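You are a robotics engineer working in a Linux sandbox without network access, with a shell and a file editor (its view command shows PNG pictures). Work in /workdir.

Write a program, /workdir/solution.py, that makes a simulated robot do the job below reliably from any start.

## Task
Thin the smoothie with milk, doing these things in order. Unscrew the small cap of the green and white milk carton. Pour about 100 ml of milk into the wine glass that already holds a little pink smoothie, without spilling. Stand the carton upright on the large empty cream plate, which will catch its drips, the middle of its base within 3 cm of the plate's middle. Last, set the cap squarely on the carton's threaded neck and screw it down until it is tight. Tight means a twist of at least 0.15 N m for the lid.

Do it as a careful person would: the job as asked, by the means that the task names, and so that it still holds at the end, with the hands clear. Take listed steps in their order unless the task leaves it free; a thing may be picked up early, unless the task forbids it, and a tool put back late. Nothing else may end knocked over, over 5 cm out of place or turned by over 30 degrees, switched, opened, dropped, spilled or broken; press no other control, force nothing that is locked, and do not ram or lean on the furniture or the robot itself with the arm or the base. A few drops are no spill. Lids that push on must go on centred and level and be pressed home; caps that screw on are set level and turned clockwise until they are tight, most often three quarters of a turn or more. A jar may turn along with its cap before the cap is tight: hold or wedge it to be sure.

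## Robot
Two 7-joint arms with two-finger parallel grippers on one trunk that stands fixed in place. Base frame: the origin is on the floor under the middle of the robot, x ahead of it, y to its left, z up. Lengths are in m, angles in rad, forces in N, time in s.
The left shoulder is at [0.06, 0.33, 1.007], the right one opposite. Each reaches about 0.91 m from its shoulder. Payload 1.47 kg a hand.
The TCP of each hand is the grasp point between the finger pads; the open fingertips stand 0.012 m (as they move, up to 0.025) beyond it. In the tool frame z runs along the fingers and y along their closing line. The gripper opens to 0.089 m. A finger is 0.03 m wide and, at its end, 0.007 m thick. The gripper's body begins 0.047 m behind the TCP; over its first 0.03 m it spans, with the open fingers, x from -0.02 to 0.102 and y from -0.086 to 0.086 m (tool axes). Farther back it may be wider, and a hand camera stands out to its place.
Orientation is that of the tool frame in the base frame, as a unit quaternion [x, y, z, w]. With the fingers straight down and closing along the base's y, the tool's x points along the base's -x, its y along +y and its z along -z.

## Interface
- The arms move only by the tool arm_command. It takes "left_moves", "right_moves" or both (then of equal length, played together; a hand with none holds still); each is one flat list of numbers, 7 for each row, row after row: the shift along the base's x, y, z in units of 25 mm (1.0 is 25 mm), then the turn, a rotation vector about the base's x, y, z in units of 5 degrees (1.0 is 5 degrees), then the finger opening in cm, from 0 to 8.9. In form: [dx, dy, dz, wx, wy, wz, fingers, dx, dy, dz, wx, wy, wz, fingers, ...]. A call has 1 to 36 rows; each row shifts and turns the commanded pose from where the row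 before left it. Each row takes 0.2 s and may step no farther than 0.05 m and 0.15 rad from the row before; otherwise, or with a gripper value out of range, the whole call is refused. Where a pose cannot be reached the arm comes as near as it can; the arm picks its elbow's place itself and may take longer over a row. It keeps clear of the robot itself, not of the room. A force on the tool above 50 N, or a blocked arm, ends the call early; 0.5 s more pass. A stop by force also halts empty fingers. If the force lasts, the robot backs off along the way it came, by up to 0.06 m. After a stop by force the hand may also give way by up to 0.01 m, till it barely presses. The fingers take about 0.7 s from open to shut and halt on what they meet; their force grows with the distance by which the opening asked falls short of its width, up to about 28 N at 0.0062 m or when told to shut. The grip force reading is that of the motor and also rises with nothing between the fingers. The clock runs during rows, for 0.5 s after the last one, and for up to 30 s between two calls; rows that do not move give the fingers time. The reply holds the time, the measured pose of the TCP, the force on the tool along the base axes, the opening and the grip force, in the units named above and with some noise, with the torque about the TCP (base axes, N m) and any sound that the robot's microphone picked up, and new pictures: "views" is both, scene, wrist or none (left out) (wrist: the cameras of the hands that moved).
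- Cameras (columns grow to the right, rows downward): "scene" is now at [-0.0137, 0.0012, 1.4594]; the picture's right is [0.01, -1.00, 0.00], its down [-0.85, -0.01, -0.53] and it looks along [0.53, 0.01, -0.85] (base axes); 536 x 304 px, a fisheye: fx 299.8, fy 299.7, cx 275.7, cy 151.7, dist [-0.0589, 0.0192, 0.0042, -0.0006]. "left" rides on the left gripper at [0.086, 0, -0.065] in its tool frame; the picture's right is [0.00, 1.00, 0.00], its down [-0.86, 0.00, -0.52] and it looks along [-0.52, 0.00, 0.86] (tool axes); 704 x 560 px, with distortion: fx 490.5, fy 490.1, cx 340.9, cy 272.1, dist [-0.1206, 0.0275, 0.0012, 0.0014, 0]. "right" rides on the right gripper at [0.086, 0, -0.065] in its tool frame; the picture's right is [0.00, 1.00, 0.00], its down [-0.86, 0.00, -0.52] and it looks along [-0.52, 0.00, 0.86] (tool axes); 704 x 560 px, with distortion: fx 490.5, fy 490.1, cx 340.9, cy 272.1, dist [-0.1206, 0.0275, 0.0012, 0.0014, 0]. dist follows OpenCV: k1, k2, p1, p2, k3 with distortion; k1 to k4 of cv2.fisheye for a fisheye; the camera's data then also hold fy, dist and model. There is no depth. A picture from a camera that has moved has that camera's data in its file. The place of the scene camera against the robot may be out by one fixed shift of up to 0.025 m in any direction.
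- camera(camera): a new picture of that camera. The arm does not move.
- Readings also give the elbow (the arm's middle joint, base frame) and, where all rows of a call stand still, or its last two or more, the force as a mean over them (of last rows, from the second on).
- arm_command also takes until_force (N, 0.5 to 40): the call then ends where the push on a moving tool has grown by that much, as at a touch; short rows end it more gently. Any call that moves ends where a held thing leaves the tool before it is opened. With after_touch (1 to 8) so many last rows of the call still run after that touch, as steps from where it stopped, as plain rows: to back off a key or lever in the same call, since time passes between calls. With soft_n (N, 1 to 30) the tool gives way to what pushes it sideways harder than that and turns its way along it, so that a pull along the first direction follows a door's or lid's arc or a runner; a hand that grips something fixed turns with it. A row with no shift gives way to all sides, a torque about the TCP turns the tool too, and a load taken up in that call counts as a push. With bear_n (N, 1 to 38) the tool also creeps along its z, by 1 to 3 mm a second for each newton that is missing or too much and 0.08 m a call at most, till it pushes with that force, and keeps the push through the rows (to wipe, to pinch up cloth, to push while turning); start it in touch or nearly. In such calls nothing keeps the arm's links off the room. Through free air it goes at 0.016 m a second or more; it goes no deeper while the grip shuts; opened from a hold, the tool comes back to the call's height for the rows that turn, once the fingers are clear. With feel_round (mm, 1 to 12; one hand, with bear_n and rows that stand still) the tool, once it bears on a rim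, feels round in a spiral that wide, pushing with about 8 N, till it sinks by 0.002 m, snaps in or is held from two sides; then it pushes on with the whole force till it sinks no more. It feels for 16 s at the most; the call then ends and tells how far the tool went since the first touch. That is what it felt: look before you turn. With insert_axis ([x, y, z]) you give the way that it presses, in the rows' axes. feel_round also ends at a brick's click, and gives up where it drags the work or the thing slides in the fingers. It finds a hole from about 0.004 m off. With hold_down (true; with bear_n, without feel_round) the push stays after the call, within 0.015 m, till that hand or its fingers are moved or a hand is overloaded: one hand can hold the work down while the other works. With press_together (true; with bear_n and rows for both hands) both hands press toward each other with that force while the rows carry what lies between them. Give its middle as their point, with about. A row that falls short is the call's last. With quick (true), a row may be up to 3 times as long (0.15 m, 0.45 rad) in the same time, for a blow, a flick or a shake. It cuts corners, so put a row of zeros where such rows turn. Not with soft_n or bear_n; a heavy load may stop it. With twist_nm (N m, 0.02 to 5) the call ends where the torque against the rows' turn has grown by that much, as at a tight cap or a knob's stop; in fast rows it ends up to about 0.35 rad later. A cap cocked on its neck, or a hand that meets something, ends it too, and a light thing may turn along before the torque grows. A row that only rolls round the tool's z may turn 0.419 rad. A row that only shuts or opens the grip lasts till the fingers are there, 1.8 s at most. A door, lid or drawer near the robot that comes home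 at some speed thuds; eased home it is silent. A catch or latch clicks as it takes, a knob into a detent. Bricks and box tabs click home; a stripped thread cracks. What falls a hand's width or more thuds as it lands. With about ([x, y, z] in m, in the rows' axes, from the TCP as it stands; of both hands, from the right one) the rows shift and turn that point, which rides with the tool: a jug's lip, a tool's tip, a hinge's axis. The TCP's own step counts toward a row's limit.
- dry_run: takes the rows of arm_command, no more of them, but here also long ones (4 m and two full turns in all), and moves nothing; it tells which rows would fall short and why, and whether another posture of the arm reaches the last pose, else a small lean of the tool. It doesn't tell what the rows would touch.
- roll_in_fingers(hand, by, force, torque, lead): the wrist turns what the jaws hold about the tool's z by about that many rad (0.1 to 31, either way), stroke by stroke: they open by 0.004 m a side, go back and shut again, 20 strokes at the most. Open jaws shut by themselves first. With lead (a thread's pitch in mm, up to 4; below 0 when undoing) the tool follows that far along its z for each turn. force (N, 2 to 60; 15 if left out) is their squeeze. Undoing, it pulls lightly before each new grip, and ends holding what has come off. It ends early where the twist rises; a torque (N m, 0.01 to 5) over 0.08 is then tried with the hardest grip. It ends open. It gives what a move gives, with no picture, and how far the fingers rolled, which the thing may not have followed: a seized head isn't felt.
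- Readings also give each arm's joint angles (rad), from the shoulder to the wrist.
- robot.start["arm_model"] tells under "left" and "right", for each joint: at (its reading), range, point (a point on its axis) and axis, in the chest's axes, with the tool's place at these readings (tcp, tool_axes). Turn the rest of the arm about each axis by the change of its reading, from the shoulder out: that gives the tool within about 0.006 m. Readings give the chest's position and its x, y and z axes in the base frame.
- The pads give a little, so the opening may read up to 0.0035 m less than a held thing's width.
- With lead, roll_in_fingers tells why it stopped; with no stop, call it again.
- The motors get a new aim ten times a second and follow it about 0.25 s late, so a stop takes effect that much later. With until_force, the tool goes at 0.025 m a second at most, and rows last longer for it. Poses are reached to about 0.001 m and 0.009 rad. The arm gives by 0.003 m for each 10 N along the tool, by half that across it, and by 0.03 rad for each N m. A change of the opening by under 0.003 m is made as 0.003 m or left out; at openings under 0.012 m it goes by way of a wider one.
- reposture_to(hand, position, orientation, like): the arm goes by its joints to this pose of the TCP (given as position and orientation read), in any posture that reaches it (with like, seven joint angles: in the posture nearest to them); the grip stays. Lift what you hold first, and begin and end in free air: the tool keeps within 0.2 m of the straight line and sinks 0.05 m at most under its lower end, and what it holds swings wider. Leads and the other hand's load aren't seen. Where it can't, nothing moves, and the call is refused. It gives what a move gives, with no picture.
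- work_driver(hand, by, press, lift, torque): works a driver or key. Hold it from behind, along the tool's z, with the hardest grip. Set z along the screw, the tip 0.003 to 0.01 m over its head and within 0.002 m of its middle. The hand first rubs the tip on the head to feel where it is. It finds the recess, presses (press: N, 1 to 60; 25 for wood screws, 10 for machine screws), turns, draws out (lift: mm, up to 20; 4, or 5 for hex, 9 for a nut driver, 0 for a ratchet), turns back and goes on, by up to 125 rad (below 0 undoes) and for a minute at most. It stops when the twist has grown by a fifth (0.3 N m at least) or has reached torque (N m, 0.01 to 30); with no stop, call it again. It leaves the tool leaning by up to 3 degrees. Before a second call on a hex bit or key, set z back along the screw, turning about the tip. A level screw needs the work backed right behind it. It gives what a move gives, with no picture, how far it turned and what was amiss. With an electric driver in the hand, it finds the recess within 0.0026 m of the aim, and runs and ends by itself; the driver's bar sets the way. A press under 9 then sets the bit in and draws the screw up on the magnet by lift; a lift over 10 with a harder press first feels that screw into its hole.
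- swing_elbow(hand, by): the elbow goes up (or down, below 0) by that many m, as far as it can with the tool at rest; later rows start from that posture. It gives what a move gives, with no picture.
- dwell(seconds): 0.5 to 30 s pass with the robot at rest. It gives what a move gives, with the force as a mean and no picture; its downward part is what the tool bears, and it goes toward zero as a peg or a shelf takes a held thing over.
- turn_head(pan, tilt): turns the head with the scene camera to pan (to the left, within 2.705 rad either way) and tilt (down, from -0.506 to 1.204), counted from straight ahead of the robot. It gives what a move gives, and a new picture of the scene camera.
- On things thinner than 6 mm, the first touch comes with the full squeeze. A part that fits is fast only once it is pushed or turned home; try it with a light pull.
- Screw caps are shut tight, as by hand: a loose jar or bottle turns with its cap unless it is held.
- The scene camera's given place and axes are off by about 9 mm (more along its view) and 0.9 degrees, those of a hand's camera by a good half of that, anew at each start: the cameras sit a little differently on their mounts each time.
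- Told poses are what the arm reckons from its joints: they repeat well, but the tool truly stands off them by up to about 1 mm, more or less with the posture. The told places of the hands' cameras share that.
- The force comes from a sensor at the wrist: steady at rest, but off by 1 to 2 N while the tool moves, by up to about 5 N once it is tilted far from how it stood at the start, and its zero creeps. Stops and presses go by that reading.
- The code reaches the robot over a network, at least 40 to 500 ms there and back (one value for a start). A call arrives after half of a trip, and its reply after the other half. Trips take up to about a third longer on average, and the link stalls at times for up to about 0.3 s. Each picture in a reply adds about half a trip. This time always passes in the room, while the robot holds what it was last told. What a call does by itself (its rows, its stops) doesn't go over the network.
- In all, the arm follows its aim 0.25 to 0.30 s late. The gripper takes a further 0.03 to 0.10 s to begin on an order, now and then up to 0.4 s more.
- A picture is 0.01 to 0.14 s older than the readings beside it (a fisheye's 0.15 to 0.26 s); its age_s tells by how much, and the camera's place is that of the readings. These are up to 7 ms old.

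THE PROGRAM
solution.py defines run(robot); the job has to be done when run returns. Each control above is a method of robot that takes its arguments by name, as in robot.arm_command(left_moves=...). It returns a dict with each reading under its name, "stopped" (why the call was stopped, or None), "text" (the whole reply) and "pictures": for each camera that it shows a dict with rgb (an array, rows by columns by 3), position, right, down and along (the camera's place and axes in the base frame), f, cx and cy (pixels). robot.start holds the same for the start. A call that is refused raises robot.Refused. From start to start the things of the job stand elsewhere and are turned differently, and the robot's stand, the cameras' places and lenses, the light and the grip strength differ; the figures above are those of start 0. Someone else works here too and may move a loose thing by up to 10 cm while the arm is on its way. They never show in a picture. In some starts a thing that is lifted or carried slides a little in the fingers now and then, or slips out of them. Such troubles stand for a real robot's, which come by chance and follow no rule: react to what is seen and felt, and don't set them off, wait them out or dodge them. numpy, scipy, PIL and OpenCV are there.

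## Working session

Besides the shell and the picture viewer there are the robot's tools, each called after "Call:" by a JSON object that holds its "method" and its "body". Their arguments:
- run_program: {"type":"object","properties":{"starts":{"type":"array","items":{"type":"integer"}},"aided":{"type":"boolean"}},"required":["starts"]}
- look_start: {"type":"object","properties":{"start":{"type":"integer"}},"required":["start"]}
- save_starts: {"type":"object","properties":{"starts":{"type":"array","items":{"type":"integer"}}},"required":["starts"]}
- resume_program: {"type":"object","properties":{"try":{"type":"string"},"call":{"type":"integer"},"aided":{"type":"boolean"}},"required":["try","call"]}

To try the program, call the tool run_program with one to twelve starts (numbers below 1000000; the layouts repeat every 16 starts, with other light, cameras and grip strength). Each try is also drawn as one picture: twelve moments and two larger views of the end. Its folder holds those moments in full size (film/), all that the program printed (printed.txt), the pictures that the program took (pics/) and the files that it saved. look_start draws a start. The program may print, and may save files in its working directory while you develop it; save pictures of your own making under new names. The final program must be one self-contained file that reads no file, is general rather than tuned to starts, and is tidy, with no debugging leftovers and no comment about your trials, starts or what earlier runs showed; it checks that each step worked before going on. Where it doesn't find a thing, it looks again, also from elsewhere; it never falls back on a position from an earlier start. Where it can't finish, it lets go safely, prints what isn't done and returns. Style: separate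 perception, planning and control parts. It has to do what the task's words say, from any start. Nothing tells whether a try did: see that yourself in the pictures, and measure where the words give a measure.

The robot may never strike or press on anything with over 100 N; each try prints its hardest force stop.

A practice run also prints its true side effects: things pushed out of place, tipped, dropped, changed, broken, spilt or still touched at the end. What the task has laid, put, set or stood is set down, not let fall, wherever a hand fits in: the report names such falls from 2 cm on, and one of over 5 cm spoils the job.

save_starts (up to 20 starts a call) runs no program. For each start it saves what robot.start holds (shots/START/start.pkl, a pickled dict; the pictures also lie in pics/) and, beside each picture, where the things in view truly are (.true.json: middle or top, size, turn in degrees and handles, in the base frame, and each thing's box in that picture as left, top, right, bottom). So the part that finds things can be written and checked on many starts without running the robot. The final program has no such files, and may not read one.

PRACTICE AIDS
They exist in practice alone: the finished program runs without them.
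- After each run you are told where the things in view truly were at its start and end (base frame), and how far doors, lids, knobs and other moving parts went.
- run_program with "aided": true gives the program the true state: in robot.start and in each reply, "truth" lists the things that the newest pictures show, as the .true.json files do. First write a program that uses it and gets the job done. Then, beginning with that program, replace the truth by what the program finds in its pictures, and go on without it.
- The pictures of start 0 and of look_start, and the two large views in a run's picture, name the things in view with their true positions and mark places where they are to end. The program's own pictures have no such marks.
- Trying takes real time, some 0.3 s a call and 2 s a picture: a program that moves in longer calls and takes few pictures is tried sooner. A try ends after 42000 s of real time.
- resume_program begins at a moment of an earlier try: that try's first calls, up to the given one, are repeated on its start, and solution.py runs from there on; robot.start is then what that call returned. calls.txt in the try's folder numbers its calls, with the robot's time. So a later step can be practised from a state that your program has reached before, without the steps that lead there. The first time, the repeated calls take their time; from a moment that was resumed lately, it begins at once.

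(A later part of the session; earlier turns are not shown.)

```bash
cd /workdir; cat src/00_head.py src/05_const.py src/10_geometry.py src/20_view.py
```

```text
"""Thins a smoothie with milk, with two arms.

The right hand stands the carton where both hands can work on it and holds it from the side.
The left hand unscrews the cap and keeps it, and its camera watches the level in the glass
while the right hand pours. The carton goes onto the plate, and the cap is screwed back on.
"""

from collections import namedtuple

import cv2
import numpy as np
from scipy import ndimage
from scipy.optimize import least_squares
from scipy.spatial.transform import Rotation

# Sizes are in metres, angles in radians, forces in newtons, volumes in millilitres.
DEGREE = np.pi / 180
WANTED = 100.0

# The robot.
ROW_TIME = 0.2
OPEN = 0.089
CAMERA_PLACE = np.array([0.086, 0.0, -0.065])       # in the tool frame
CAMERA_SLANT = 31.2 * DEGREE                        # between its view and the fingers
MOUNT_SPREAD = np.array([0.004] * 3 + [0.008] * 3)  # how far it may sit off its told place

# The table: its colour, and its height as a first guess; the true one is felt later.
WOOD = np.array([168.0, 127.0, 67.0])
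TABLE_GUESS = 0.76

# The carton. Its place is the middle of the white flange round its neck.
CARTON_LENGTH, CARTON_WIDTH, CARTON_HEIGHT, TOP_WIDTH = 0.090, 0.061, 0.1925, 0.057
FLANGE_RADIUS, BORE_RADIUS, NECK_HEIGHT = 0.016, 0.009, 0.0102
CAP_RADIUS, CAP_HEIGHT, CAP_CLEARANCE, THREAD_PITCH = 0.0135, 0.011, 0.003, 0.003
EMPTY_WEIGHT, MILK_WEIGHT = 0.35, 0.0101            # of the carton, and of a millilitre

# The plate and the wine glass; heights count from the table.
PLATE_RADIUS, PLATE_RIM, PLATE_FLOOR = 0.100, 0.020, 0.009
GLASS_RIM, POOL_GUESS = 0.199, 0.115
BOWL_HEIGHTS = [0.095, 0.102, 0.109, 0.116, 0.122, 0.129, 0.137, 0.146, 0.160, 0.199]
BOWL_RADII = [0.012, 0.022, 0.0285, 0.0325, 0.0348, 0.0367, 0.0379, 0.0382, 0.0375, 0.031]
# ---------------------------------------------------------------------------
# Geometry
# ---------------------------------------------------------------------------

UP = np.array([0.0, 0.0, 1.0])


def unit(v):
    return np.asarray(v, float) / np.linalg.norm(v)


def wrap(angle, period=2 * np.pi):
    return (angle + period / 2) % period - period / 2


def turn(rotvec):
    return cv2.Rodrigues(np.asarray(rotvec, float))[0]


def rotvec_of(R):
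    return Rotation.from_matrix(R).as_rotvec()


def level_dir(heading):
    return np.array([np.cos(heading), np.sin(heading), 0.0])


def heading_of(v):
    return np.arctan2(v[1], v[0])


def at_height(p, z):
    return np.array([p[0], p[1], z], float)


def level_distance(a, b):
    return float(np.hypot(a[0] - b[0], a[1] - b[1]))


def tool_down(heading):
    """Fingers straight down, the camera's side of the hand toward the heading."""
    x = level_dir(heading)
    return np.column_stack([x, np.cross(-UP, x), -UP])


def tool_level(heading, tilt=0.0):
    """Fingers level along the heading, camera on top, then rolled to the left by tilt."""
    z = level_dir(heading)
    return turn(-tilt * z) @ np.column_stack([UP, np.cross(z, UP), z])


def ring(radius, n=48):
    a = np.arange(n) * 2 * np.pi / n
    return radius * np.column_stack([np.cos(a), np.sin(a), np.zeros(n)])


def lattice(xs, ys, zs):
    return np.stack(np.meshgrid(xs, ys, zs, indexing="ij"), -1).reshape(-1, 3).astype(float)


class Kinematics:
    """One arm's chain of joints, from the model that the robot gives."""

    def __init__(self, model, chest, chest_axes):
        A = np.array(chest_axes).T
        self.rest = np.array(model["at"])
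        self.low, self.high = np.array(model["range"]).T
        self.points = np.array(model["point"]) @ A.T + chest
        self.axes = np.array([unit(A @ a) for a in model["axis"]])
        self.tcp = A @ model["tcp"] + chest
        self.tool = Rotation.from_matrix(A @ np.array(model["tool_axes"]).T).as_matrix()
        self.shoulder = self.points[0]

    def azimuth(self, p):
        return heading_of(p - self.shoulder)

    def forward(self, q):
        """TCP, tool axes, and a point and the axis of each joint."""
        R, t = np.eye(3), np.zeros(3)
        points, axes = np.empty((7, 3)), np.empty((7, 3))
        for i in range(7):
            points[i], axes[i] = R @ self.points[i] + t, R @ self.axes[i]
            R = R @ turn(self.axes[i] * (q[i] - self.rest[i]))
            t = points[i] - R @ self.points[i]
        return R @ self.tcp + t, R @ self.tool, points, axes

    def margin(self, q):
        """How far the nearest joint is from an end of its range."""
        return float(min((q - self.low).min(), (self.high - q).min()))

    def solve(self, p, R, seed, steps=60):
        """Joint angles for a pose, near the seed and away from the joints' ends; or None."""
        q = np.clip(seed, self.low, self.high)
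        for i in range(steps):
            tcp, tool, points, axes = self.forward(q)
            error = np.r_[p - tcp, 0.25 * rotvec_of(R @ tool.T)]
            J = np.vstack([np.cross(axes, tcp - points).T, 0.25 * axes.T])
            inverse = J.T @ np.linalg.inv(J @ J.T + 1e-4 * np.eye(6))
            step = inverse @ error
            if i < steps - 12:
                away = np.maximum(self.low + 0.6 - q, 0) - np.maximum(q - self.high + 0.6, 0)
                wish = 0.5 * away + 0.05 * (seed - q)
                step += wish - inverse @ (J @ wish)
            size = np.abs(step).max()
            if size < 1e-3:
                break
            q = np.clip(q + step * min(1.0, 0.3 / size), self.low, self.high)
        return q if np.linalg.norm(error) < 1.5e-3 else None


def finger_reach(gap):
    """How far the fingertips stand beyond the TCP at this opening."""
    return np.sqrt(0.055 ** 2 - (gap / 2 - 0.009) ** 2) - 0.030
# ---------------------------------------------------------------------------
# Perception: pictures and outlines
# ---------------------------------------------------------------------------


class Camera:
    """What has been learnt about a hand's camera: its colour cast and its seat on the mount."""

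    def __init__(self):
        self.gains = None
        self.mount_error = np.zeros(6)      # shift and turn, in the camera's own axes

    def balance(self, rgb):
        """Sets the colour gains so that the wooden table top has its usual colour."""
        pixels = rgb[::4, ::4].reshape(-1, 3).astype(float) + 1
        wood = (pixels[:, 0] > 1.1 * pixels[:, 1]) & (pixels[:, 1] > 1.45 * pixels[:, 2])
        self.gains = WOOD / np.median(pixels[wood], axis=0) if wood.mean() > 0.1 else None


class View:
    """A picture from a hand's camera, and the way between its pixels and the base frame."""

    def __init__(self, picture, camera, tool_position, tool_axes, gap):
        if camera.gains is None:
            camera.balance(picture["rgb"])
        gains = np.ones(3) if camera.gains is None else camera.gains
        self.rgb = cv2.GaussianBlur((picture["rgb"] * gains).astype(np.float32), (0, 0), 0.8)
        self.camera, self.tool_position, self.tool_axes, self.gap = camera, tool_position, tool_axes, gap
        self.told_origin = np.array(picture["position"], float)
        self.told_frame = Rotation.from_matrix(
            np.column_stack([picture["right"], picture["down"], picture["along"]])).as_matrix()
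        self.focal = np.array([picture["f"], picture.get("fy", picture["f"])])
        self.centre = np.array([picture["cx"], picture["cy"]])
        self.dist = np.array(picture.get("dist", np.zeros(5)), float)
        self.size = np.array(self.rgb.shape[1::-1])
        self.images = {}

    def pose(self, mount_error=None):
        error = self.camera.mount_error if mount_error is None else mount_error
        return self.told_origin + self.told_frame @ error[:3], self.told_frame @ turn(error[3:])

    @property
    def origin(self):
        return self.pose()[0]

    def project(self, points, mount_error=None):
        origin, frame = self.pose(mount_error)
        p = (np.atleast_2d(points) - origin) @ frame
        x, y = np.clip(p[:, :2] / np.maximum(p[:, 2:], 1e-4), -3, 3).T
        k1, k2, p1, p2, k3 = self.dist
        r2 = x * x + y * y
        radial = 1 + r2 * (k1 + r2 * (k2 + r2 * k3))
        bent = np.column_stack([x * radial + 2 * p1 * x * y + p2 * (r2 + 2 * x * x),
                                y * radial + p1 * (r2 + 2 * y * y) + 2 * p2 * x * y])
        return bent * self.focal + self.centre

    def on_plane(self, pixels, point, normal=UP):
        """Where the rays of these pixels meet a plane."""
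        flat = ((np.atleast_2d(pixels) - self.centre) / self.focal).reshape(-1, 1, 2)
        flat = cv2.undistortPoints(flat, np.eye(3), self.dist)[:, 0]
        origin, frame = self.pose()
        rays = np.column_stack([flat, np.ones(len(flat))]) @ frame.T
        return origin + rays * ((point - origin) @ normal / (rays @ normal))[:, None]

    def image(self, name):
        """A colour measure or a mask of the whole picture."""
        if name not in self.images:
            made = self.unhidden() if name == "unhidden" else COLOURS[name](*cv2.split(self.rgb + 6))
            self.images[name] = made.astype(np.float32)
        return self.images[name]

    def unhidden(self):
        """The pixels that the hand's own fingers, and a cap between them, leave free."""
        free = np.ones(self.rgb.shape[:2], np.uint8)
        inner, tip = self.gap / 2, finger_reach(self.gap)
        finger = np.vstack([lattice([-0.016, 0.016], [inner - 0.001, inner + 0.009], [tip + 0.003, -0.035]),
                            lattice([-0.016, 0.016], [inner + 0.022], [tip - 0.026, -0.035]),
                            lattice([0.016], [inner + 0.045], [-0.03])])
        parts = [finger, finger * [1, -1, 1]]
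        for part in parts if inner > CAP_RADIUS + 0.003 else [np.vstack(parts)]:
            pixels = self.project(self.tool_position + part @ self.tool_axes.T)
            cv2.fillConvexPoly(free, cv2.convexHull(pixels.astype(np.int32)), 0)
        dark = cv2.dilate((self.rgb.max(axis=2) < 60).astype(np.uint8), np.ones((7, 7)))
        beside = cv2.erode(free, np.ones((61, 61))) == 0
        return (free > 0) & ~(beside & (dark > 0) & (self.image("green") == 0))

    def sample(self, name, pixels):
        """The named image at these pixels; 0 outside the picture."""
        values = ndimage.map_coordinates(self.image(name), pixels.reshape(-1, 2).T[::-1], order=1)
        return values.reshape(pixels.shape[:-1])

    def shows(self, name, points):
        """For each point, whether it has the named colour, and whether it is in sight at all."""
        pixels = self.project(points)
        seen = self.sample("unhidden", pixels) > 0.9
        return self.sample(name, pixels) * seen, seen

    def share(self, name, points):
        """The share of the points in sight that have the named colour."""
        has, seen = self.shows(name, points)
        return has.sum() / max(seen.sum(), 1)


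COLOURS = {
    # masks
    "green": lambda r, g, b: (g > 1.2 * r) & (g > 1.08 * b),
    "wood": lambda r, g, b: (r > 1.15 * g) & (r < 1.6 * g) & (g > 1.55 * b),
    "cream": lambda r, g, b: (r < 1.17 * g) & (g < 1.08 * r) & (g < 1.3 * b) & (b < g) & (g > 120),
    "pink": lambda r, g, b: np.clip(np.min([4 * (b / g - 0.85), 4 * (r / g - 1.05), 8 * (b / r - 0.55)], axis=0), 0, 1),
    # measures that drop at the outline of a thing
    "greenness": lambda r, g, b: g - r,
    "paleness": lambda r, g, b: b,
    "pinkness": lambda r, g, b: 300 * np.maximum(b / g, 0.92),
    "blueness": lambda r, g, b: 200 * np.clip(b * b / (r * g), 0.55, 1.1),
}


class Outline:
    """A level curve on a thing, across which a colour measure drops in the outward direction.

    A point counts while the cosine between its outward direction and its way to the camera
    lies within the bounds of side; at other times the thing itself hides or blurs that edge.
    """

    def __init__(self, points, outward, measure, side=(-1.0, 1.0), least_step=4.0):
        self.points, self.outward, self.measure = points, outward, measure
        self.side, self.least_step = side, least_step

    @classmethod
    def circle(cls, middle, radius, measure, n=48, **options):
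        return cls(middle + ring(radius, n), ring(1.0, n), measure, **options)

    def on_side(self, eye):
        toward = (eye - self.points) * [1, 1, 0]
        cosine = np.sum(self.outward * toward, axis=1) / np.linalg.norm(toward, axis=1)
        return (cosine >= self.side[0] - 1e-6) & (cosine <= self.side[1] + 1e-6)

    def across(self, view, mount_error=None):
        """The curve's pixels, and its outward normals in the picture."""
        pixels = view.project(self.points, mount_error)
        along = view.project(self.points + 1e-3 * np.cross(UP, self.outward), mount_error) - pixels
        return pixels, along[:, ::-1] * [-1, 1] / (np.linalg.norm(along, axis=1)[:, None] + 1e-9)

    def match(self, view, width, mount_error=None):
        """Looks for the edge across the curve, width pixels to either side.

        Gives the indices of the points that found one, the edge's pixels, the curve's
        normals there, and the number of points that were in sight.
        """
        pixels, normals = self.across(view, mount_error)
        offsets = np.arange(-width - 2, width + 3, dtype=float)
        lines = pixels[:, None] + offsets[:, None] * normals[:, None]
        profile = view.sample(self.measure, lines)
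        free = view.sample("unhidden", lines) > 0.99
        drop = (profile[:, :-2] - profile[:, 2:]) * (free[:, :-2] & free[:, 2:])
        nearness = np.exp(-0.5 * (offsets[2:-2] / (0.8 * width)) ** 2)
        best = np.argmax(drop[:, 1:-1] * nearness, axis=1) + 1
        before, peak, after = (drop[np.arange(len(best)), best + k] for k in (-1, 0, 1))
        shift = offsets[best + 1] + 0.5 * (before - after) / np.minimum(before - 2 * peak + after, -1e-6)
        in_sight = free[:, width + 2] & self.on_side(view.origin)
        found = np.flatnonzero(in_sight & (peak > self.least_step) & (peak >= np.maximum(before, after)))
        return found, pixels[found] + shift[found, None] * normals[found], normals[found], in_sight.sum()


def fit_outlines(views, model, guess, spread, slack, calibrate=False):
    """Adjusts the numbers of model(numbers) -> outlines till these lie on edges in the views.

    spread tells how far each number may be from its guess, and slack how far the outlines may
    be from their edges at first. With calibrate, the seat of the views' camera is adjusted too.
    Gives the numbers, the share of each outline that lies on an edge, and the camera's seat.
    """
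    n = len(guess)
    x = np.array(guess, float)
    if calibrate:
        x = np.r_[x, views[0].camera.mount_error]
        guess, spread = np.r_[guess, np.zeros(6)], np.r_[spread, MOUNT_SPREAD]

    def seat(x):
        return x[n:] if calibrate else None

    def misses(x):
        outlines = model(x[:n])
        return [np.sum((view.project(outlines[k].points[found], seat(x)) - edges) * normals, axis=1)
                for view, k, _, found, edges, normals, _ in matches]

    def cost(x):
        miss = np.concatenate([m / max(0.7, match[2] / 5) for m, match in zip(misses(x), matches)])
        return np.r_[0.5 * np.sign(miss) * np.sqrt(np.log1p(miss ** 2)), (x - guess) / spread]

    for part in (1.0, 0.6, 0.3, 0.1, 0.0):
        matches = []
        for view in views:
            width = max(3, round(part * slack * view.focal[0] / np.linalg.norm(x[:3] - view.origin)))
            matches += [(view, k, width, *outline.match(view, width, seat(x)))
                        for k, outline in enumerate(model(x[:n]))]
        x = least_squares(cost, x, x_scale=spread, max_nfev=12).x
    hits, in_sight = np.zeros((2, len(model(x[:n]))))
    for (_, k, *_, count), miss in zip(matches, misses(x)):
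        hits[k] += np.sum(np.abs(miss) < 1.8)
        in_sight[k] += count
    return x[:n], hits / np.maximum(in_sight, 16), x[n:]
```

```bash
cd /workdir; cat src/30_things.py
```

```text
# ---------------------------------------------------------------------------
# Perception: finding the things
# ---------------------------------------------------------------------------

Carton = namedtuple("Carton", "flange yaw")

CELL = 0.005
GRID_X, GRID_Y = np.arange(0.15, 1.05, CELL), np.arange(-0.65, 0.65, CELL)
STENCIL = lattice(CELL * np.arange(-28, 29), CELL * np.arange(-28, 29), [0]).reshape(57, 57, 3)


def band(inner, outer):
    radius = np.linalg.norm(STENCIL, axis=2)
    return (radius >= inner) & (radius <= outer)


class TopView:
    """One colour of several views, laid out on a level plane."""

    def __init__(self, views, name, z):
        self.cells = lattice(GRID_X, GRID_Y, [z])
        layers = np.array([view.shows(name, self.cells) for view in views], np.float32)
        self.has, self.seen = layers.sum(axis=0).reshape(2, len(GRID_X), len(GRID_Y))

    def mean(self, stencil, unseen=0.0):
        """The colour's mean under the stencil, set on each cell in turn."""
        has, seen = (cv2.filter2D(layer, -1, stencil.astype(np.float32) / stencil.sum(),
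                                  borderType=cv2.BORDER_CONSTANT) for layer in (self.has, self.seen))
        missing = np.maximum(0.5 - seen, 0)
        return (has + missing * unseen) / (seen + missing)

    def peaks(self, score, least):
        """The indices of the few cells where a score is highest, best first."""
        score, tops = score.ravel().copy(), []
        while score.max() > least and len(tops) < 3:
            tops.append(score.argmax())
            score[np.linalg.norm(self.cells - self.cells[tops[-1]], axis=1) < 0.05] = least
        return tops


def first_confirmed(candidates, views, fit):
    """The fits in single views of the first candidate that any view confirms."""
    for candidate in candidates:
        fits = [found for found in (fit([view], candidate) for view in views) if found is not None]
        if fits:
            return fits
    return []


def edge_pair(middle, heading, half, reach, n):
    """The points and the outward directions of two straight edges that lie opposite."""
    outward = np.repeat([level_dir(heading), -level_dir(heading)], n, axis=0)
    along = np.tile(np.linspace(-reach, reach, n), 2)[:, None] * level_dir(heading + np.pi / 2)
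    return middle + half * outward + along, outward


def carton_outlines(numbers):
    """The long and the short edges of the green top, and the flange. A grip narrows the top."""
    flange, yaw, width = numbers[:3], numbers[3], numbers[4]
    return [Outline(*edge_pair(flange - 0.0012 * UP, yaw + np.pi / 2, width / 2, 0.039, 20), "greenness"),
            Outline(*edge_pair(flange - 0.0025 * UP, yaw, CARTON_LENGTH / 2 + 0.001, 0.025, 16),
                    "greenness", side=(-1.0, 0.0)),
            Outline.circle(flange, FLANGE_RADIUS, "paleness", side=(-0.3, 1.0), least_step=8.0)]


def fit_carton(views, carton, slack=0.008, height_spread=0.004, calibrate=False):
    """The upright carton near the guess, or None. With calibrate the camera learns its seat."""
    numbers, shares, seat = fit_outlines(views, carton_outlines, [*carton.flange, carton.yaw, TOP_WIDTH],
                                         [0.01, 0.01, height_spread, 0.2, 0.0007], slack, calibrate)
    if shares[0] < 0.6 or shares[2] < 0.5:
        return None
    if calibrate:
        views[0].camera.mount_error = seat
    return Carton(numbers[:3], numbers[3])


def find_carton(views, floor):
    """The carton that stands upright at this level: a green rectangle with a white ring in it."""
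    green = TopView(views, "green", floor + CARTON_HEIGHT)
    yaws, scores = np.arange(0, np.pi, 10 * DEGREE), []
    for yaw in yaws:
        beyond = np.maximum(np.abs(STENCIL @ level_dir(yaw)) - CARTON_LENGTH / 2,
                            np.abs(STENCIL @ level_dir(yaw + np.pi / 2)) - CARTON_WIDTH / 2)
        scores.append(green.mean(beyond < 0) - green.mean((beyond > 0) & (beyond < 0.02), unseen=0.5))
    best = np.argmax(scores, axis=0).ravel()
    candidates = [Carton(green.cells[i], yaws[best[i]]) for i in green.peaks(np.max(scores, axis=0), 0.35)]
    fits = first_confirmed(candidates, views, lambda view, carton: fit_carton(view, carton, 0.012))
    return Carton(np.mean([fit.flange for fit in fits], axis=0), fits[0].yaw) if fits else None


def calibrate_on_carton(views, table):
    """Learns how a camera sits from its views of the carton from all sides; gives the carton."""
    singles = [find_carton([view], table) for view in views]
    if None in singles:
        return None
    marks = np.vstack([ring(0.04, 4), np.zeros(3)])
    seen = [view.project(single.flange + marks) for view, single in zip(views, singles)]
    guess = np.r_[at_height(singles[0].flange, table + CARTON_HEIGHT), np.zeros(6)]
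    spread = np.r_[0.02, 0.02, 0.004, MOUNT_SPREAD]

    def cost(x):
        return np.r_[np.ravel([view.project(x[:3] + marks, x[3:]) for view in views] - np.array(seen)) / 2,
                     (x - guess) / spread]

    x = least_squares(cost, guess, x_scale=spread).x
    camera = views[0].camera
    before, camera.mount_error = camera.mount_error, x[3:]
    carton = fit_carton(views, Carton(x[:3], singles[0].yaw), 0.003, calibrate=True)
    if carton is None:
        camera.mount_error = before
    return carton


def fit_plate(views, plate, least_share=0.6):
    """The middle of the plate's rim near the guess, or None."""
    numbers, shares, _ = fit_outlines(
        views, lambda x: [Outline.circle(x, PLATE_RADIUS, "paleness", n=90, least_step=12.0)],
        plate, [0.02, 0.02, 0.003], 0.015)
    inside = views[0].share("cream", numbers + ring(0.85 * PLATE_RADIUS))
    return numbers if min(shares[0], inside) > least_share else None


def find_plate(views, table):
    """The large empty plate: a cream disc with bare wood round it."""
    cream, wood = (TopView(views, name, table + PLATE_RIM) for name in ("cream", "wood"))
    score = cream.mean(band(0, PLATE_RADIUS)) * wood.mean(band(PLATE_RADIUS, PLATE_RADIUS + 0.02))
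    fits = first_confirmed(cream.cells[cream.peaks(score, 0.3)], views, fit_plate)
    return np.mean(fits, axis=0) if fits else None


def bowl_radius(height):
    return np.interp(height, BOWL_HEIGHTS, BOWL_RADII)


def bowl_volume(low, high):
    """What the glass holds between two heights above the table."""
    return float(np.pi * np.mean(bowl_radius(np.linspace(low, high, 30)) ** 2) * (high - low) * 1e6)


def fit_pool(views, pool, table):
    """The middle of the smoothie's surface near the guess, or None."""
    numbers, shares, _ = fit_outlines(
        views, lambda x: [Outline.circle(x, bowl_radius(x[2] - table), "pinkness", n=64, least_step=6.0)],
        pool, [0.02, 0.02, 0.004], 0.012)
    inner = numbers + np.vstack([ring(radius, 24) for radius in (0.008, 0.015, 0.022)])
    pink, seen = views[0].shows("pink", inner)
    return numbers if shares[0] > 0.45 and seen.mean() > 0.6 and pink[seen].mean() > 0.6 else None


def find_pool(views, table, height=POOL_GUESS):
    """The smoothie in the wine glass: a small, evenly pink disc well above the table."""
    pink = TopView(views, "pink", table + height)
    score = pink.mean(band(0, 0.028)) - pink.mean(band(0.036, 0.052), unseen=0.5)
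    fits = first_confirmed(pink.cells[pink.peaks(score, 0.3)], views,
                           lambda view, pool: fit_pool(view, pool, table))
    return np.mean(fits, axis=0) if fits else None


def read_level(view, pool, table):
    """The height of the surface in the glass, which has not sunk below the pool's; or None."""
    heights = pool[2] + np.arange(-0.004, 0.03, 0.00025)
    steps = []
    for z in heights:
        edge = Outline.circle(at_height(pool, z), bowl_radius(z - table), "blueness", n=96, side=(0.6, 1.0))
        pixels, normals = (part[edge.on_side(view.origin)] for part in edge.across(view))
        steps.append(np.median(view.sample("blueness", pixels - 1.5 * normals)
                               - view.sample("blueness", pixels + 1.5 * normals)))
    steps = ndimage.gaussian_filter1d(steps, 2)
    return heights[steps.argmax()] if steps.max() > 6 else None


def bare_table(views, table, carton):
    """For each cell of the grid, how far it is from all but bare table and the carton."""
    wood = TopView(views, "wood", table)
    bare = wood.has > 0.5
    bare |= np.linalg.norm(wood.cells - at_height(carton.flange, table), axis=1).reshape(bare.shape) < 0.085
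    bare = ~ndimage.binary_opening(~bare, np.ones((3, 3)))
    return ndimage.distance_transform_edt(np.pad(bare, 1))[1:-1, 1:-1] * CELL


def shows_cap(view):
    """Whether the picture shows the green cap between the hand's own fingertips."""
    patch = lattice([-0.004, 0.0, 0.004], [-0.006, 0.0, 0.006], [0.019, 0.022])
    return view.sample("green", view.project(view.tool_position + patch @ view.tool_axes.T)).mean() > 0.6


def cap_lift(view, carton):
    """How far the cap's lower rim stands above the flange, or None if it is not seen there."""
    carton = fit_carton([view], carton)
    if carton is None:
        return None
    numbers, shares, _ = fit_outlines(
        [view], lambda x: [Outline.circle(x, CAP_RADIUS, "greenness", n=72, side=(0.2, 1.0))],
        carton.flange + (CAP_CLEARANCE + 0.002) * UP, [0.0001, 0.0001, 0.004], 0.004)
    return numbers[2] - carton.flange[2] if shares[0] > 0.6 else None


class Hold:
    """How the carton sits in the side grip; the print on its near face tells when it slides."""

    def __init__(self, view, carton):
        self.view = view
        self.first_flange = view.tool_axes.T @ (carton.flange - view.tool_position)
        self.shift, self.pitch = np.zeros(3), 0.0
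        pixels, self.features = self.marks(view)
        forward = view.tool_axes[:, 2]
        on_face = view.on_plane(pixels, carton.flange - CARTON_LENGTH / 2 * forward, forward)
        self.face = (on_face - view.tool_position) @ view.tool_axes

    @staticmethod
    def marks(view):
        grey = cv2.normalize(view.rgb[..., 1], None, 0, 255, cv2.NORM_MINMAX).astype(np.uint8)
        points, features = cv2.SIFT_create(600).detectAndCompute(grey, None)
        return np.array([point.pt for point in points]).reshape(-1, 2), features

    def follow(self, view):
        """Measures the slide since the grip was taken; tells whether the carton was seen."""
        pixels, features = self.marks(view)
        if len(pixels) < 12 or len(self.face) < 12:
            return False
        pairs = np.array([(a.queryIdx, a.trainIdx) for a, b in cv2.BFMatcher().knnMatch(self.features, features, k=2)
                          if a.distance < 0.8 * b.distance], int).reshape(-1, 2)
        pairs = pairs[np.abs(self.face[pairs[:, 0], 1] - self.first_flange[1]) < CARTON_WIDTH / 2]
        if len(pairs) < 12:
            return False
        face, pixels, first = self.face[pairs[:, 0]], pixels[pairs[:, 1]], self.view

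        def misses(x):
            moved = face @ turn([0, x[3], 0]).T + x[:3]
            return (first.project(first.tool_position + moved @ first.tool_axes.T) - pixels).ravel()

        x = min(([dx, 0, dz, 0] for dx in np.arange(-0.04, 0.02, 0.002) for dz in np.arange(-0.009, 0.01, 0.003)),
                key=lambda x: np.median(np.abs(misses(x))))
        for softness in (15, 4):
            x = least_squares(lambda x: np.r_[misses(x), x[3] / 0.02], x, x_scale=[0.001] * 3 + [0.02],
                              loss="cauchy", f_scale=softness).x
        if np.sum(np.linalg.norm(misses(x).reshape(-1, 2), axis=1) < 8) < 12:
            return False
        self.shift, self.pitch = x[:3], x[3]
        return True

    @property
    def flange(self):
        """The flange's middle in the tool frame."""
        return turn([0, self.pitch, 0]) @ self.first_flange + self.shift

    @property
    def lip(self):
        """Where the milk leaves the neck when the hand is rolled to the left, in the tool frame."""
        return self.flange + [NECK_HEIGHT, -BORE_RADIUS, 0]
```

```bash
cd /workdir; cat src/40_plan.py src/50_control.py
```

```text
# ---------------------------------------------------------------------------
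# Planning
# ---------------------------------------------------------------------------

Pose = namedtuple("Pose", "position axes joints")

SIDE_POSTURE = np.array([-0.4, 0.9, 1.8, 2.6, -2.1, 2.2, 2.1])   # right arm, fingers level
SIDE_SLANT = 38 * DEGREE                     # the level hand points this far right of its arm's line
SIDE_GRIP = np.array([0.103, 0.0, 0.008])    # the flange in the tool frame, in the side grip
TOP_GRIP = -0.018                            # the TCP above the flange, in the top grip
CAP_GRIP = 0.0295                            # the TCP above the flange, with the cap screwed down
HOVER = 0.085                                # the TCP above the flange, for a close look
HANDY_SPOT = np.array([0.47, -0.11])         # where both arms work at their ease


class Trouble(Exception):
    """A step of the job did not work."""


def easiest(hand, options):
    """Of options (position, axes, cost) with the fingers downward, the one that suits the arm best."""
    arm, best, least = hand.arm, None, np.inf
    sense = np.sign(arm.axes[0, 2])
    for p, R, cost in sorted(options, key=lambda option: option[2]):
        if cost >= least:
            break
        twist = np.clip(wrap(heading_of(R[:, 0]) - arm.azimuth(p)), -2.6, 2.6)
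        q = arm.solve(p, R, np.array([sense * arm.azimuth(p), 0.3, 0, 1.4, 0, 1.4, -sense * twist]))
        if q is None or arm.margin(q) < 0.08 or q[3] < 0.6:
            continue
        cost += 4 * max(0, 0.45 - arm.margin(q)) + 2 * max(0, 0.9 - q[3]) + 0.1 * np.abs(q - hand.joints).max()
        if cost < least:
            best, least = Pose(p, R, q), cost
    if best is None:
        raise Trouble(f"the {hand.name} arm cannot reach where it has to go")
    return best


def down_pose(hand, p, headings):
    return easiest(hand, [(p, tool_down(heading), 0.0) for heading in headings])


def resting_pose(hand):
    """High up and to the arm's own side, out of the other arm's way."""
    p = hand.arm.shoulder + [0.26, 0.05 * np.sign(hand.arm.shoulder[1]), 0.24]
    return down_pose(hand, p, hand.arm.azimuth(p) + np.array([-2.0, 0.0, 2.0]))


def survey_pose(hand, ahead, lean):
    p = np.array([ahead, 0.55 * hand.arm.shoulder[1], hand.arm.shoulder[2] + 0.23])
    return easiest(hand, [(p, turn([0, -lean, 0]) @ tool_down(np.pi), 0.0)])


def viewpoint(hand, target, distance, elevation, bearing, leeway=30 * DEGREE):
    """A pose from which the camera sees the target in the part of its picture that is free."""
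    options = []
    for aside, lower, roll in lattice([-1, -0.5, 0, 0.5, 1], [0, 1, 2], [-1, -0.5, 0, 0.5, 1]):
        rise = elevation * (1 - 0.12 * lower)
        sight = -np.cos(rise) * level_dir(bearing + aside * leeway) - np.sin(rise) * UP
        y = turn(sight * roll * 50 * DEGREE) @ unit(np.cross(UP, sight))
        z = turn(y * (CAMERA_SLANT - 12 * DEGREE)) @ sight
        R = np.column_stack([np.cross(y, z), y, z])
        options.append((target - distance * sight - R @ CAMERA_PLACE, R,
                        0.4 * abs(aside) + 0.4 * lower + 0.4 * abs(roll)))
    return easiest(hand, options)


def calibration_poses(hand, flange):
    """Looks at the carton's top from three sides, and once with the hand leaning."""
    p, azimuth = flange + HOVER * UP, hand.arm.azimuth(flange)
    middle = tool_down(azimuth - 40 * DEGREE)
    for R in (tool_down(azimuth - 135 * DEGREE), turn(25 * DEGREE * middle[:, 1]) @ middle,
              tool_down(azimuth + 60 * DEGREE), middle):
        yield easiest(hand, [(p, R, 0.0)])


def side_heading(hand, place):
    return hand.arm.azimuth(place) - SIDE_SLANT


def side_pose(hand, p, heading):
    q = hand.arm.solve(p, tool_level(heading), SIDE_POSTURE)
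    if q is None:
        raise Trouble("the right arm cannot reach the carton from the side")
    return Pose(p, tool_level(heading), q)


def clearance_at(clearance, points):
    """The values of a map of the grid at these points."""
    cells = (np.atleast_2d(points)[:, :2] - [GRID_X[0], GRID_Y[0]]) / CELL
    return ndimage.map_coordinates(clearance, cells.T, order=0)


def work_spot(left, clearance, table, plate, pool):
    """A place on the bare table where both hands can work on the carton."""
    spots = lattice(HANDY_SPOT[0] + np.arange(-0.05, 0.08, 0.01), HANDY_SPOT[1] + np.arange(-0.12, 0.13, 0.01), [table])
    room = np.min([clearance_at(clearance, spots) - 0.07,
                   np.linalg.norm((spots - plate)[:, :2], axis=1) - PLATE_RADIUS - 0.075,
                   np.linalg.norm((spots - pool)[:, :2], axis=1) - 0.15,
                   0.63 - np.linalg.norm((spots - left.arm.shoulder)[:, :2], axis=1)], axis=0)
    best = np.argmin(np.linalg.norm(spots[:, :2] - HANDY_SPOT, axis=1) + 20 * np.maximum(-room, 0))
    if room[best] < -0.025:
        raise Trouble("there is no free place on the table to work on the carton")
    return spots[best]


def carrying_lift(clearance, start, goal, pool, low):
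    """How high the carton's base has to go between two places: low, or above the glasses."""
    way = np.linspace(start, goal, 30)
    open_way = way[np.minimum(*(np.linalg.norm((way - end)[:, :2], axis=1) for end in (start, goal))) > 0.11]
    glass = min(level_distance(point, pool) for point in way) - min(0.13, level_distance(start, pool) - 0.01,
                                                                    level_distance(goal, pool) - 0.01)
    blocked = len(open_way) > 0 and clearance_at(clearance, open_way).min() < 0.03
    return GLASS_RIM + 0.02 if glass < 0 or blocked else low


def pouring_heading(hand, clearance, pool):
    """The heading of the level hand at the glass: within reach, with bare table under the carton."""
    best, least = None, np.inf
    for slant in np.arange(32, 57, 4) * DEGREE:
        heading = hand.arm.azimuth(pool) - slant
        R = tool_level(heading, np.pi / 2)
        tcp = at_height(pool, pool[2] + 0.12) - R @ SIDE_GRIP
        q = hand.arm.solve(tcp, R, np.array([0.15, 1.1, 0.9, 1.4, -2.5, 1.2, 0.8]))
        if q is None or q[3] < 0.6:
            continue
        under = tcp + lattice([-0.09, -0.045, 0], [0], [-0.05, 0, 0.05]) @ R.T
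        cost = (abs(slant - 48 * DEGREE) + 3 * max(0, 1.0 - q[3])
                + 10 * np.mean(np.maximum(0.04 - clearance_at(clearance, under), 0)))
        if cost < least:
            best, least = heading, cost
    if best is None:
        raise Trouble("the glass stands too far away to pour into")
    return best


def capacity(tilt):
    """How much the open carton holds when it is tilted this far."""
    from_top = np.linspace(0, CARTON_HEIGHT - 0.002, 200)
    depth = np.clip(CARTON_WIDTH / 2 - BORE_RADIUS + from_top / np.tan(tilt), 0, CARTON_WIDTH)
    return CARTON_LENGTH * from_top[-1] * depth.mean() * 1e6


def brim_tilt(milk):
    """The tilt at which this much milk comes up to the lip."""
    tilts = np.arange(130, 40, -0.5) * DEGREE
    return float(np.interp(milk, [capacity(tilt) for tilt in tilts], tilts))


def lip_place(pool, table, heading, tilt):
    """Over the middle of the glass, as low as the carton's flank clears the rim."""
    above = 0.030 + 0.04 * max(0.0, 1 / np.tan(tilt))
    return at_height(pool, table + GLASS_RIM + above) - 0.004 * level_dir(heading + np.pi / 2)


def tilt_step(tilt, flow, missing):
    """How much farther to tilt for a thin stream that eases off toward the end."""
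    wished = np.clip(missing / 5, 3.0, 8.0)
    per_degree = capacity(tilt) - capacity(tilt + DEGREE)
    return np.clip(0.3 + 0.2 * (wished - flow), 0, 1.3) * np.clip(28 / per_degree, 1, 2.5) * DEGREE


def eased(rows):
    """Shares of a way that takes this many rows at full speed, with a gentle start and end."""
    n = 1
    while True:
        weights = np.minimum(1, np.minimum(np.arange(1, n + 1), np.arange(n, 0, -1)) / 3)
        if weights.sum() >= rows:
            return np.cumsum(weights) / weights.sum()
        n += 1
# ---------------------------------------------------------------------------
# Control: the hands
# ---------------------------------------------------------------------------


def floats(values):
    return [float(v) for v in values]


class Link:
    """The robot, and the newest readings that it has sent."""

    def __init__(self, robot):
        self.robot = robot
        self.readings = dict(robot.start)

    def call(self, control, **arguments):
        try:
            reply = getattr(self.robot, control)(**arguments)
        except self.robot.Refused as refusal:
            raise Trouble(f"the robot refused {control}: {refusal}") from None
        self.readings.update(reply)
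        return reply


class Hand:
    """One arm with its gripper and its camera."""

    def __init__(self, link, name):
        start = link.readings
        self.link, self.name = link, name
        self.arm = Kinematics(start["arm_model"][name], np.array(start["chest position"]), start["chest axes"])
        self.camera = Camera()
        self.asked_gap = OPEN

    def reading(self, what):
        return self.link.readings[f"{self.name}_{what}"]

    @property
    def position(self):
        return np.array(self.reading("position"))

    @property
    def axes(self):
        return Rotation.from_quat(self.reading("orientation")).as_matrix()

    @property
    def joints(self):
        return np.array(self.reading("joint angles"))

    @property
    def gap(self):
        return self.reading("finger_gap")

    @property
    def lift_force(self):
        return self.reading("ft_force")[2]

    def in_base(self, point):
        return self.position + self.axes @ point

    def view_in(self, reply):
        return View(reply["pictures"][self.name], self.camera, self.position, self.axes, self.gap)

    def look(self):
        return self.view_in(self.link.call("camera", camera=self.name))

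    def rows(self, poses):
        rows, (p0, R0) = [], (self.position, self.axes)
        for p, R in poses:
            rows.append(floats([*(p - p0) / 0.025, *rotvec_of(R @ R0.T) / (5 * DEGREE), self.asked_gap * 100]))
            p0, R0 = p, R
        return rows

    def play(self, poses, **options):
        """Runs through the poses, a row for each; gives why the rows were stopped, or None."""
        rows = self.rows(poses)
        for first in range(0, len(rows), 36):
            flat = [v for row in rows[first:first + 36] for v in row]
            reply = self.link.call("arm_command", **{f"{self.name}_moves": flat}, **options)
            if reply["stopped"]:
                return reply["stopped"]
        return None

    def can_reach(self, poses):
        flat = [v for row in self.rows(poses) for v in row]
        reply = self.link.call("dry_run", **{f"{self.name}_moves": flat})
        return not str(reply.get(f"{self.name} hand would fall short")).startswith("row")

    def expect(self, p, R, stopped, about=np.zeros(3)):
        off = np.linalg.norm(self.in_base(about) - p) > 0.008 or np.linalg.norm(rotvec_of(R @ self.axes.T)) > 0.05
        if stopped or off:
            raise Trouble(f"the {self.name} hand did not get to its place ({stopped or 'it fell short'})")

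    def go(self, p, R=None, speed=0.2, spin=0.7, about=np.zeros(3), **options):
        """Takes a point of the tool (the TCP if none is given) straight to p."""
        p0, R0 = self.in_base(about), self.axes
        R = R0 if R is None else R
        w = rotvec_of(R @ R0.T)
        angle = np.linalg.norm(w)
        length = np.linalg.norm(p - p0) + angle * np.linalg.norm(about)
        poses = [(p0 + s * (p - p0) - turn(s * w) @ R0 @ about, turn(s * w) @ R0)
                 for s in eased(max(length / speed, angle / spin) / ROW_TIME)]
        self.expect(p, R, self.play(poses, **options), about)

    def rise_to(self, z, **options):
        if self.position[2] < z - 0.002:
            self.go(at_height(self.position, z), **options)

    def travel(self, pose, speed=0.235):
        """Goes straight to a pose, turning the way round that the wrist's range allows."""
        p0, q0 = self.position, self.joints

        def axes_at(share):
            return self.arm.forward(q0 + share * (pose.joints - q0))[1]

        angle = 20 * max(np.linalg.norm(rotvec_of(axes_at(s + 0.05) @ axes_at(s).T)) for s in np.arange(0, 1, 0.05))
        shares = eased(max(np.linalg.norm(pose.position - p0) / (speed * ROW_TIME), angle / 0.14))
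        stopped = self.play([(p0 + s * (pose.position - p0), axes_at(s)) for s in shares])
        self.expect(pose.position, pose.axes, stopped)

    def repose(self, pose):
        """Goes to a pose by the joints, into another posture of the arm."""
        self.link.call("reposture_to", hand=self.name, position=floats(pose.position), like=floats(pose.joints),
                       orientation=floats(Rotation.from_matrix(pose.axes).as_quat()))
        self.expect(pose.position, pose.axes, None)

    def settle(self, p, R):
        """Takes out the last millimetre of a move."""
        for _ in range(2):
            if np.linalg.norm(self.position - p) > 0.0004 or np.linalg.norm(rotvec_of(R @ self.axes.T)) > 0.006:
                self.go(p, R)

    def touch_down(self, way, beyond=0.012):
        """Sinks till something bears the hand, slowly near the end of the expected way."""
        expected, R = self.position - way * UP, self.axes
        free_force, last_stop = self.lift_force, np.inf
        while self.position[2] > expected[2] - beyond + 0.002:
            z = self.position[2]
            slow_from = min(z, expected[2] + 0.006) if last_stop == np.inf else z
            heights = np.r_[np.arange(z, slow_from, -0.004)[1:], np.arange(slow_from, expected[2] - beyond, -0.001)]
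            if not self.play([(at_height(expected, height), R) for height in heights], until_force=2.5):
                break
            if self.lift_force - free_force > 1.5 or last_stop - self.position[2] < 0.0015:
                return
            last_stop = self.position[2]
        raise Trouble(f"the {self.name} hand felt nothing under it")

    def stay(self, rows=1, **options):
        return self.play([(self.position, self.axes)] * rows, **options)

    def set_fingers(self, gap):
        self.asked_gap = gap
        self.stay()

    def roll(self, **arguments):
        """Turns what the jaws hold; gives why that ended, and how far the fingers rolled."""
        reply = self.link.call("roll_in_fingers", hand=self.name, **arguments)
        return reply["stopped"] or "", reply.get("fingers rolled", 0.0)
```

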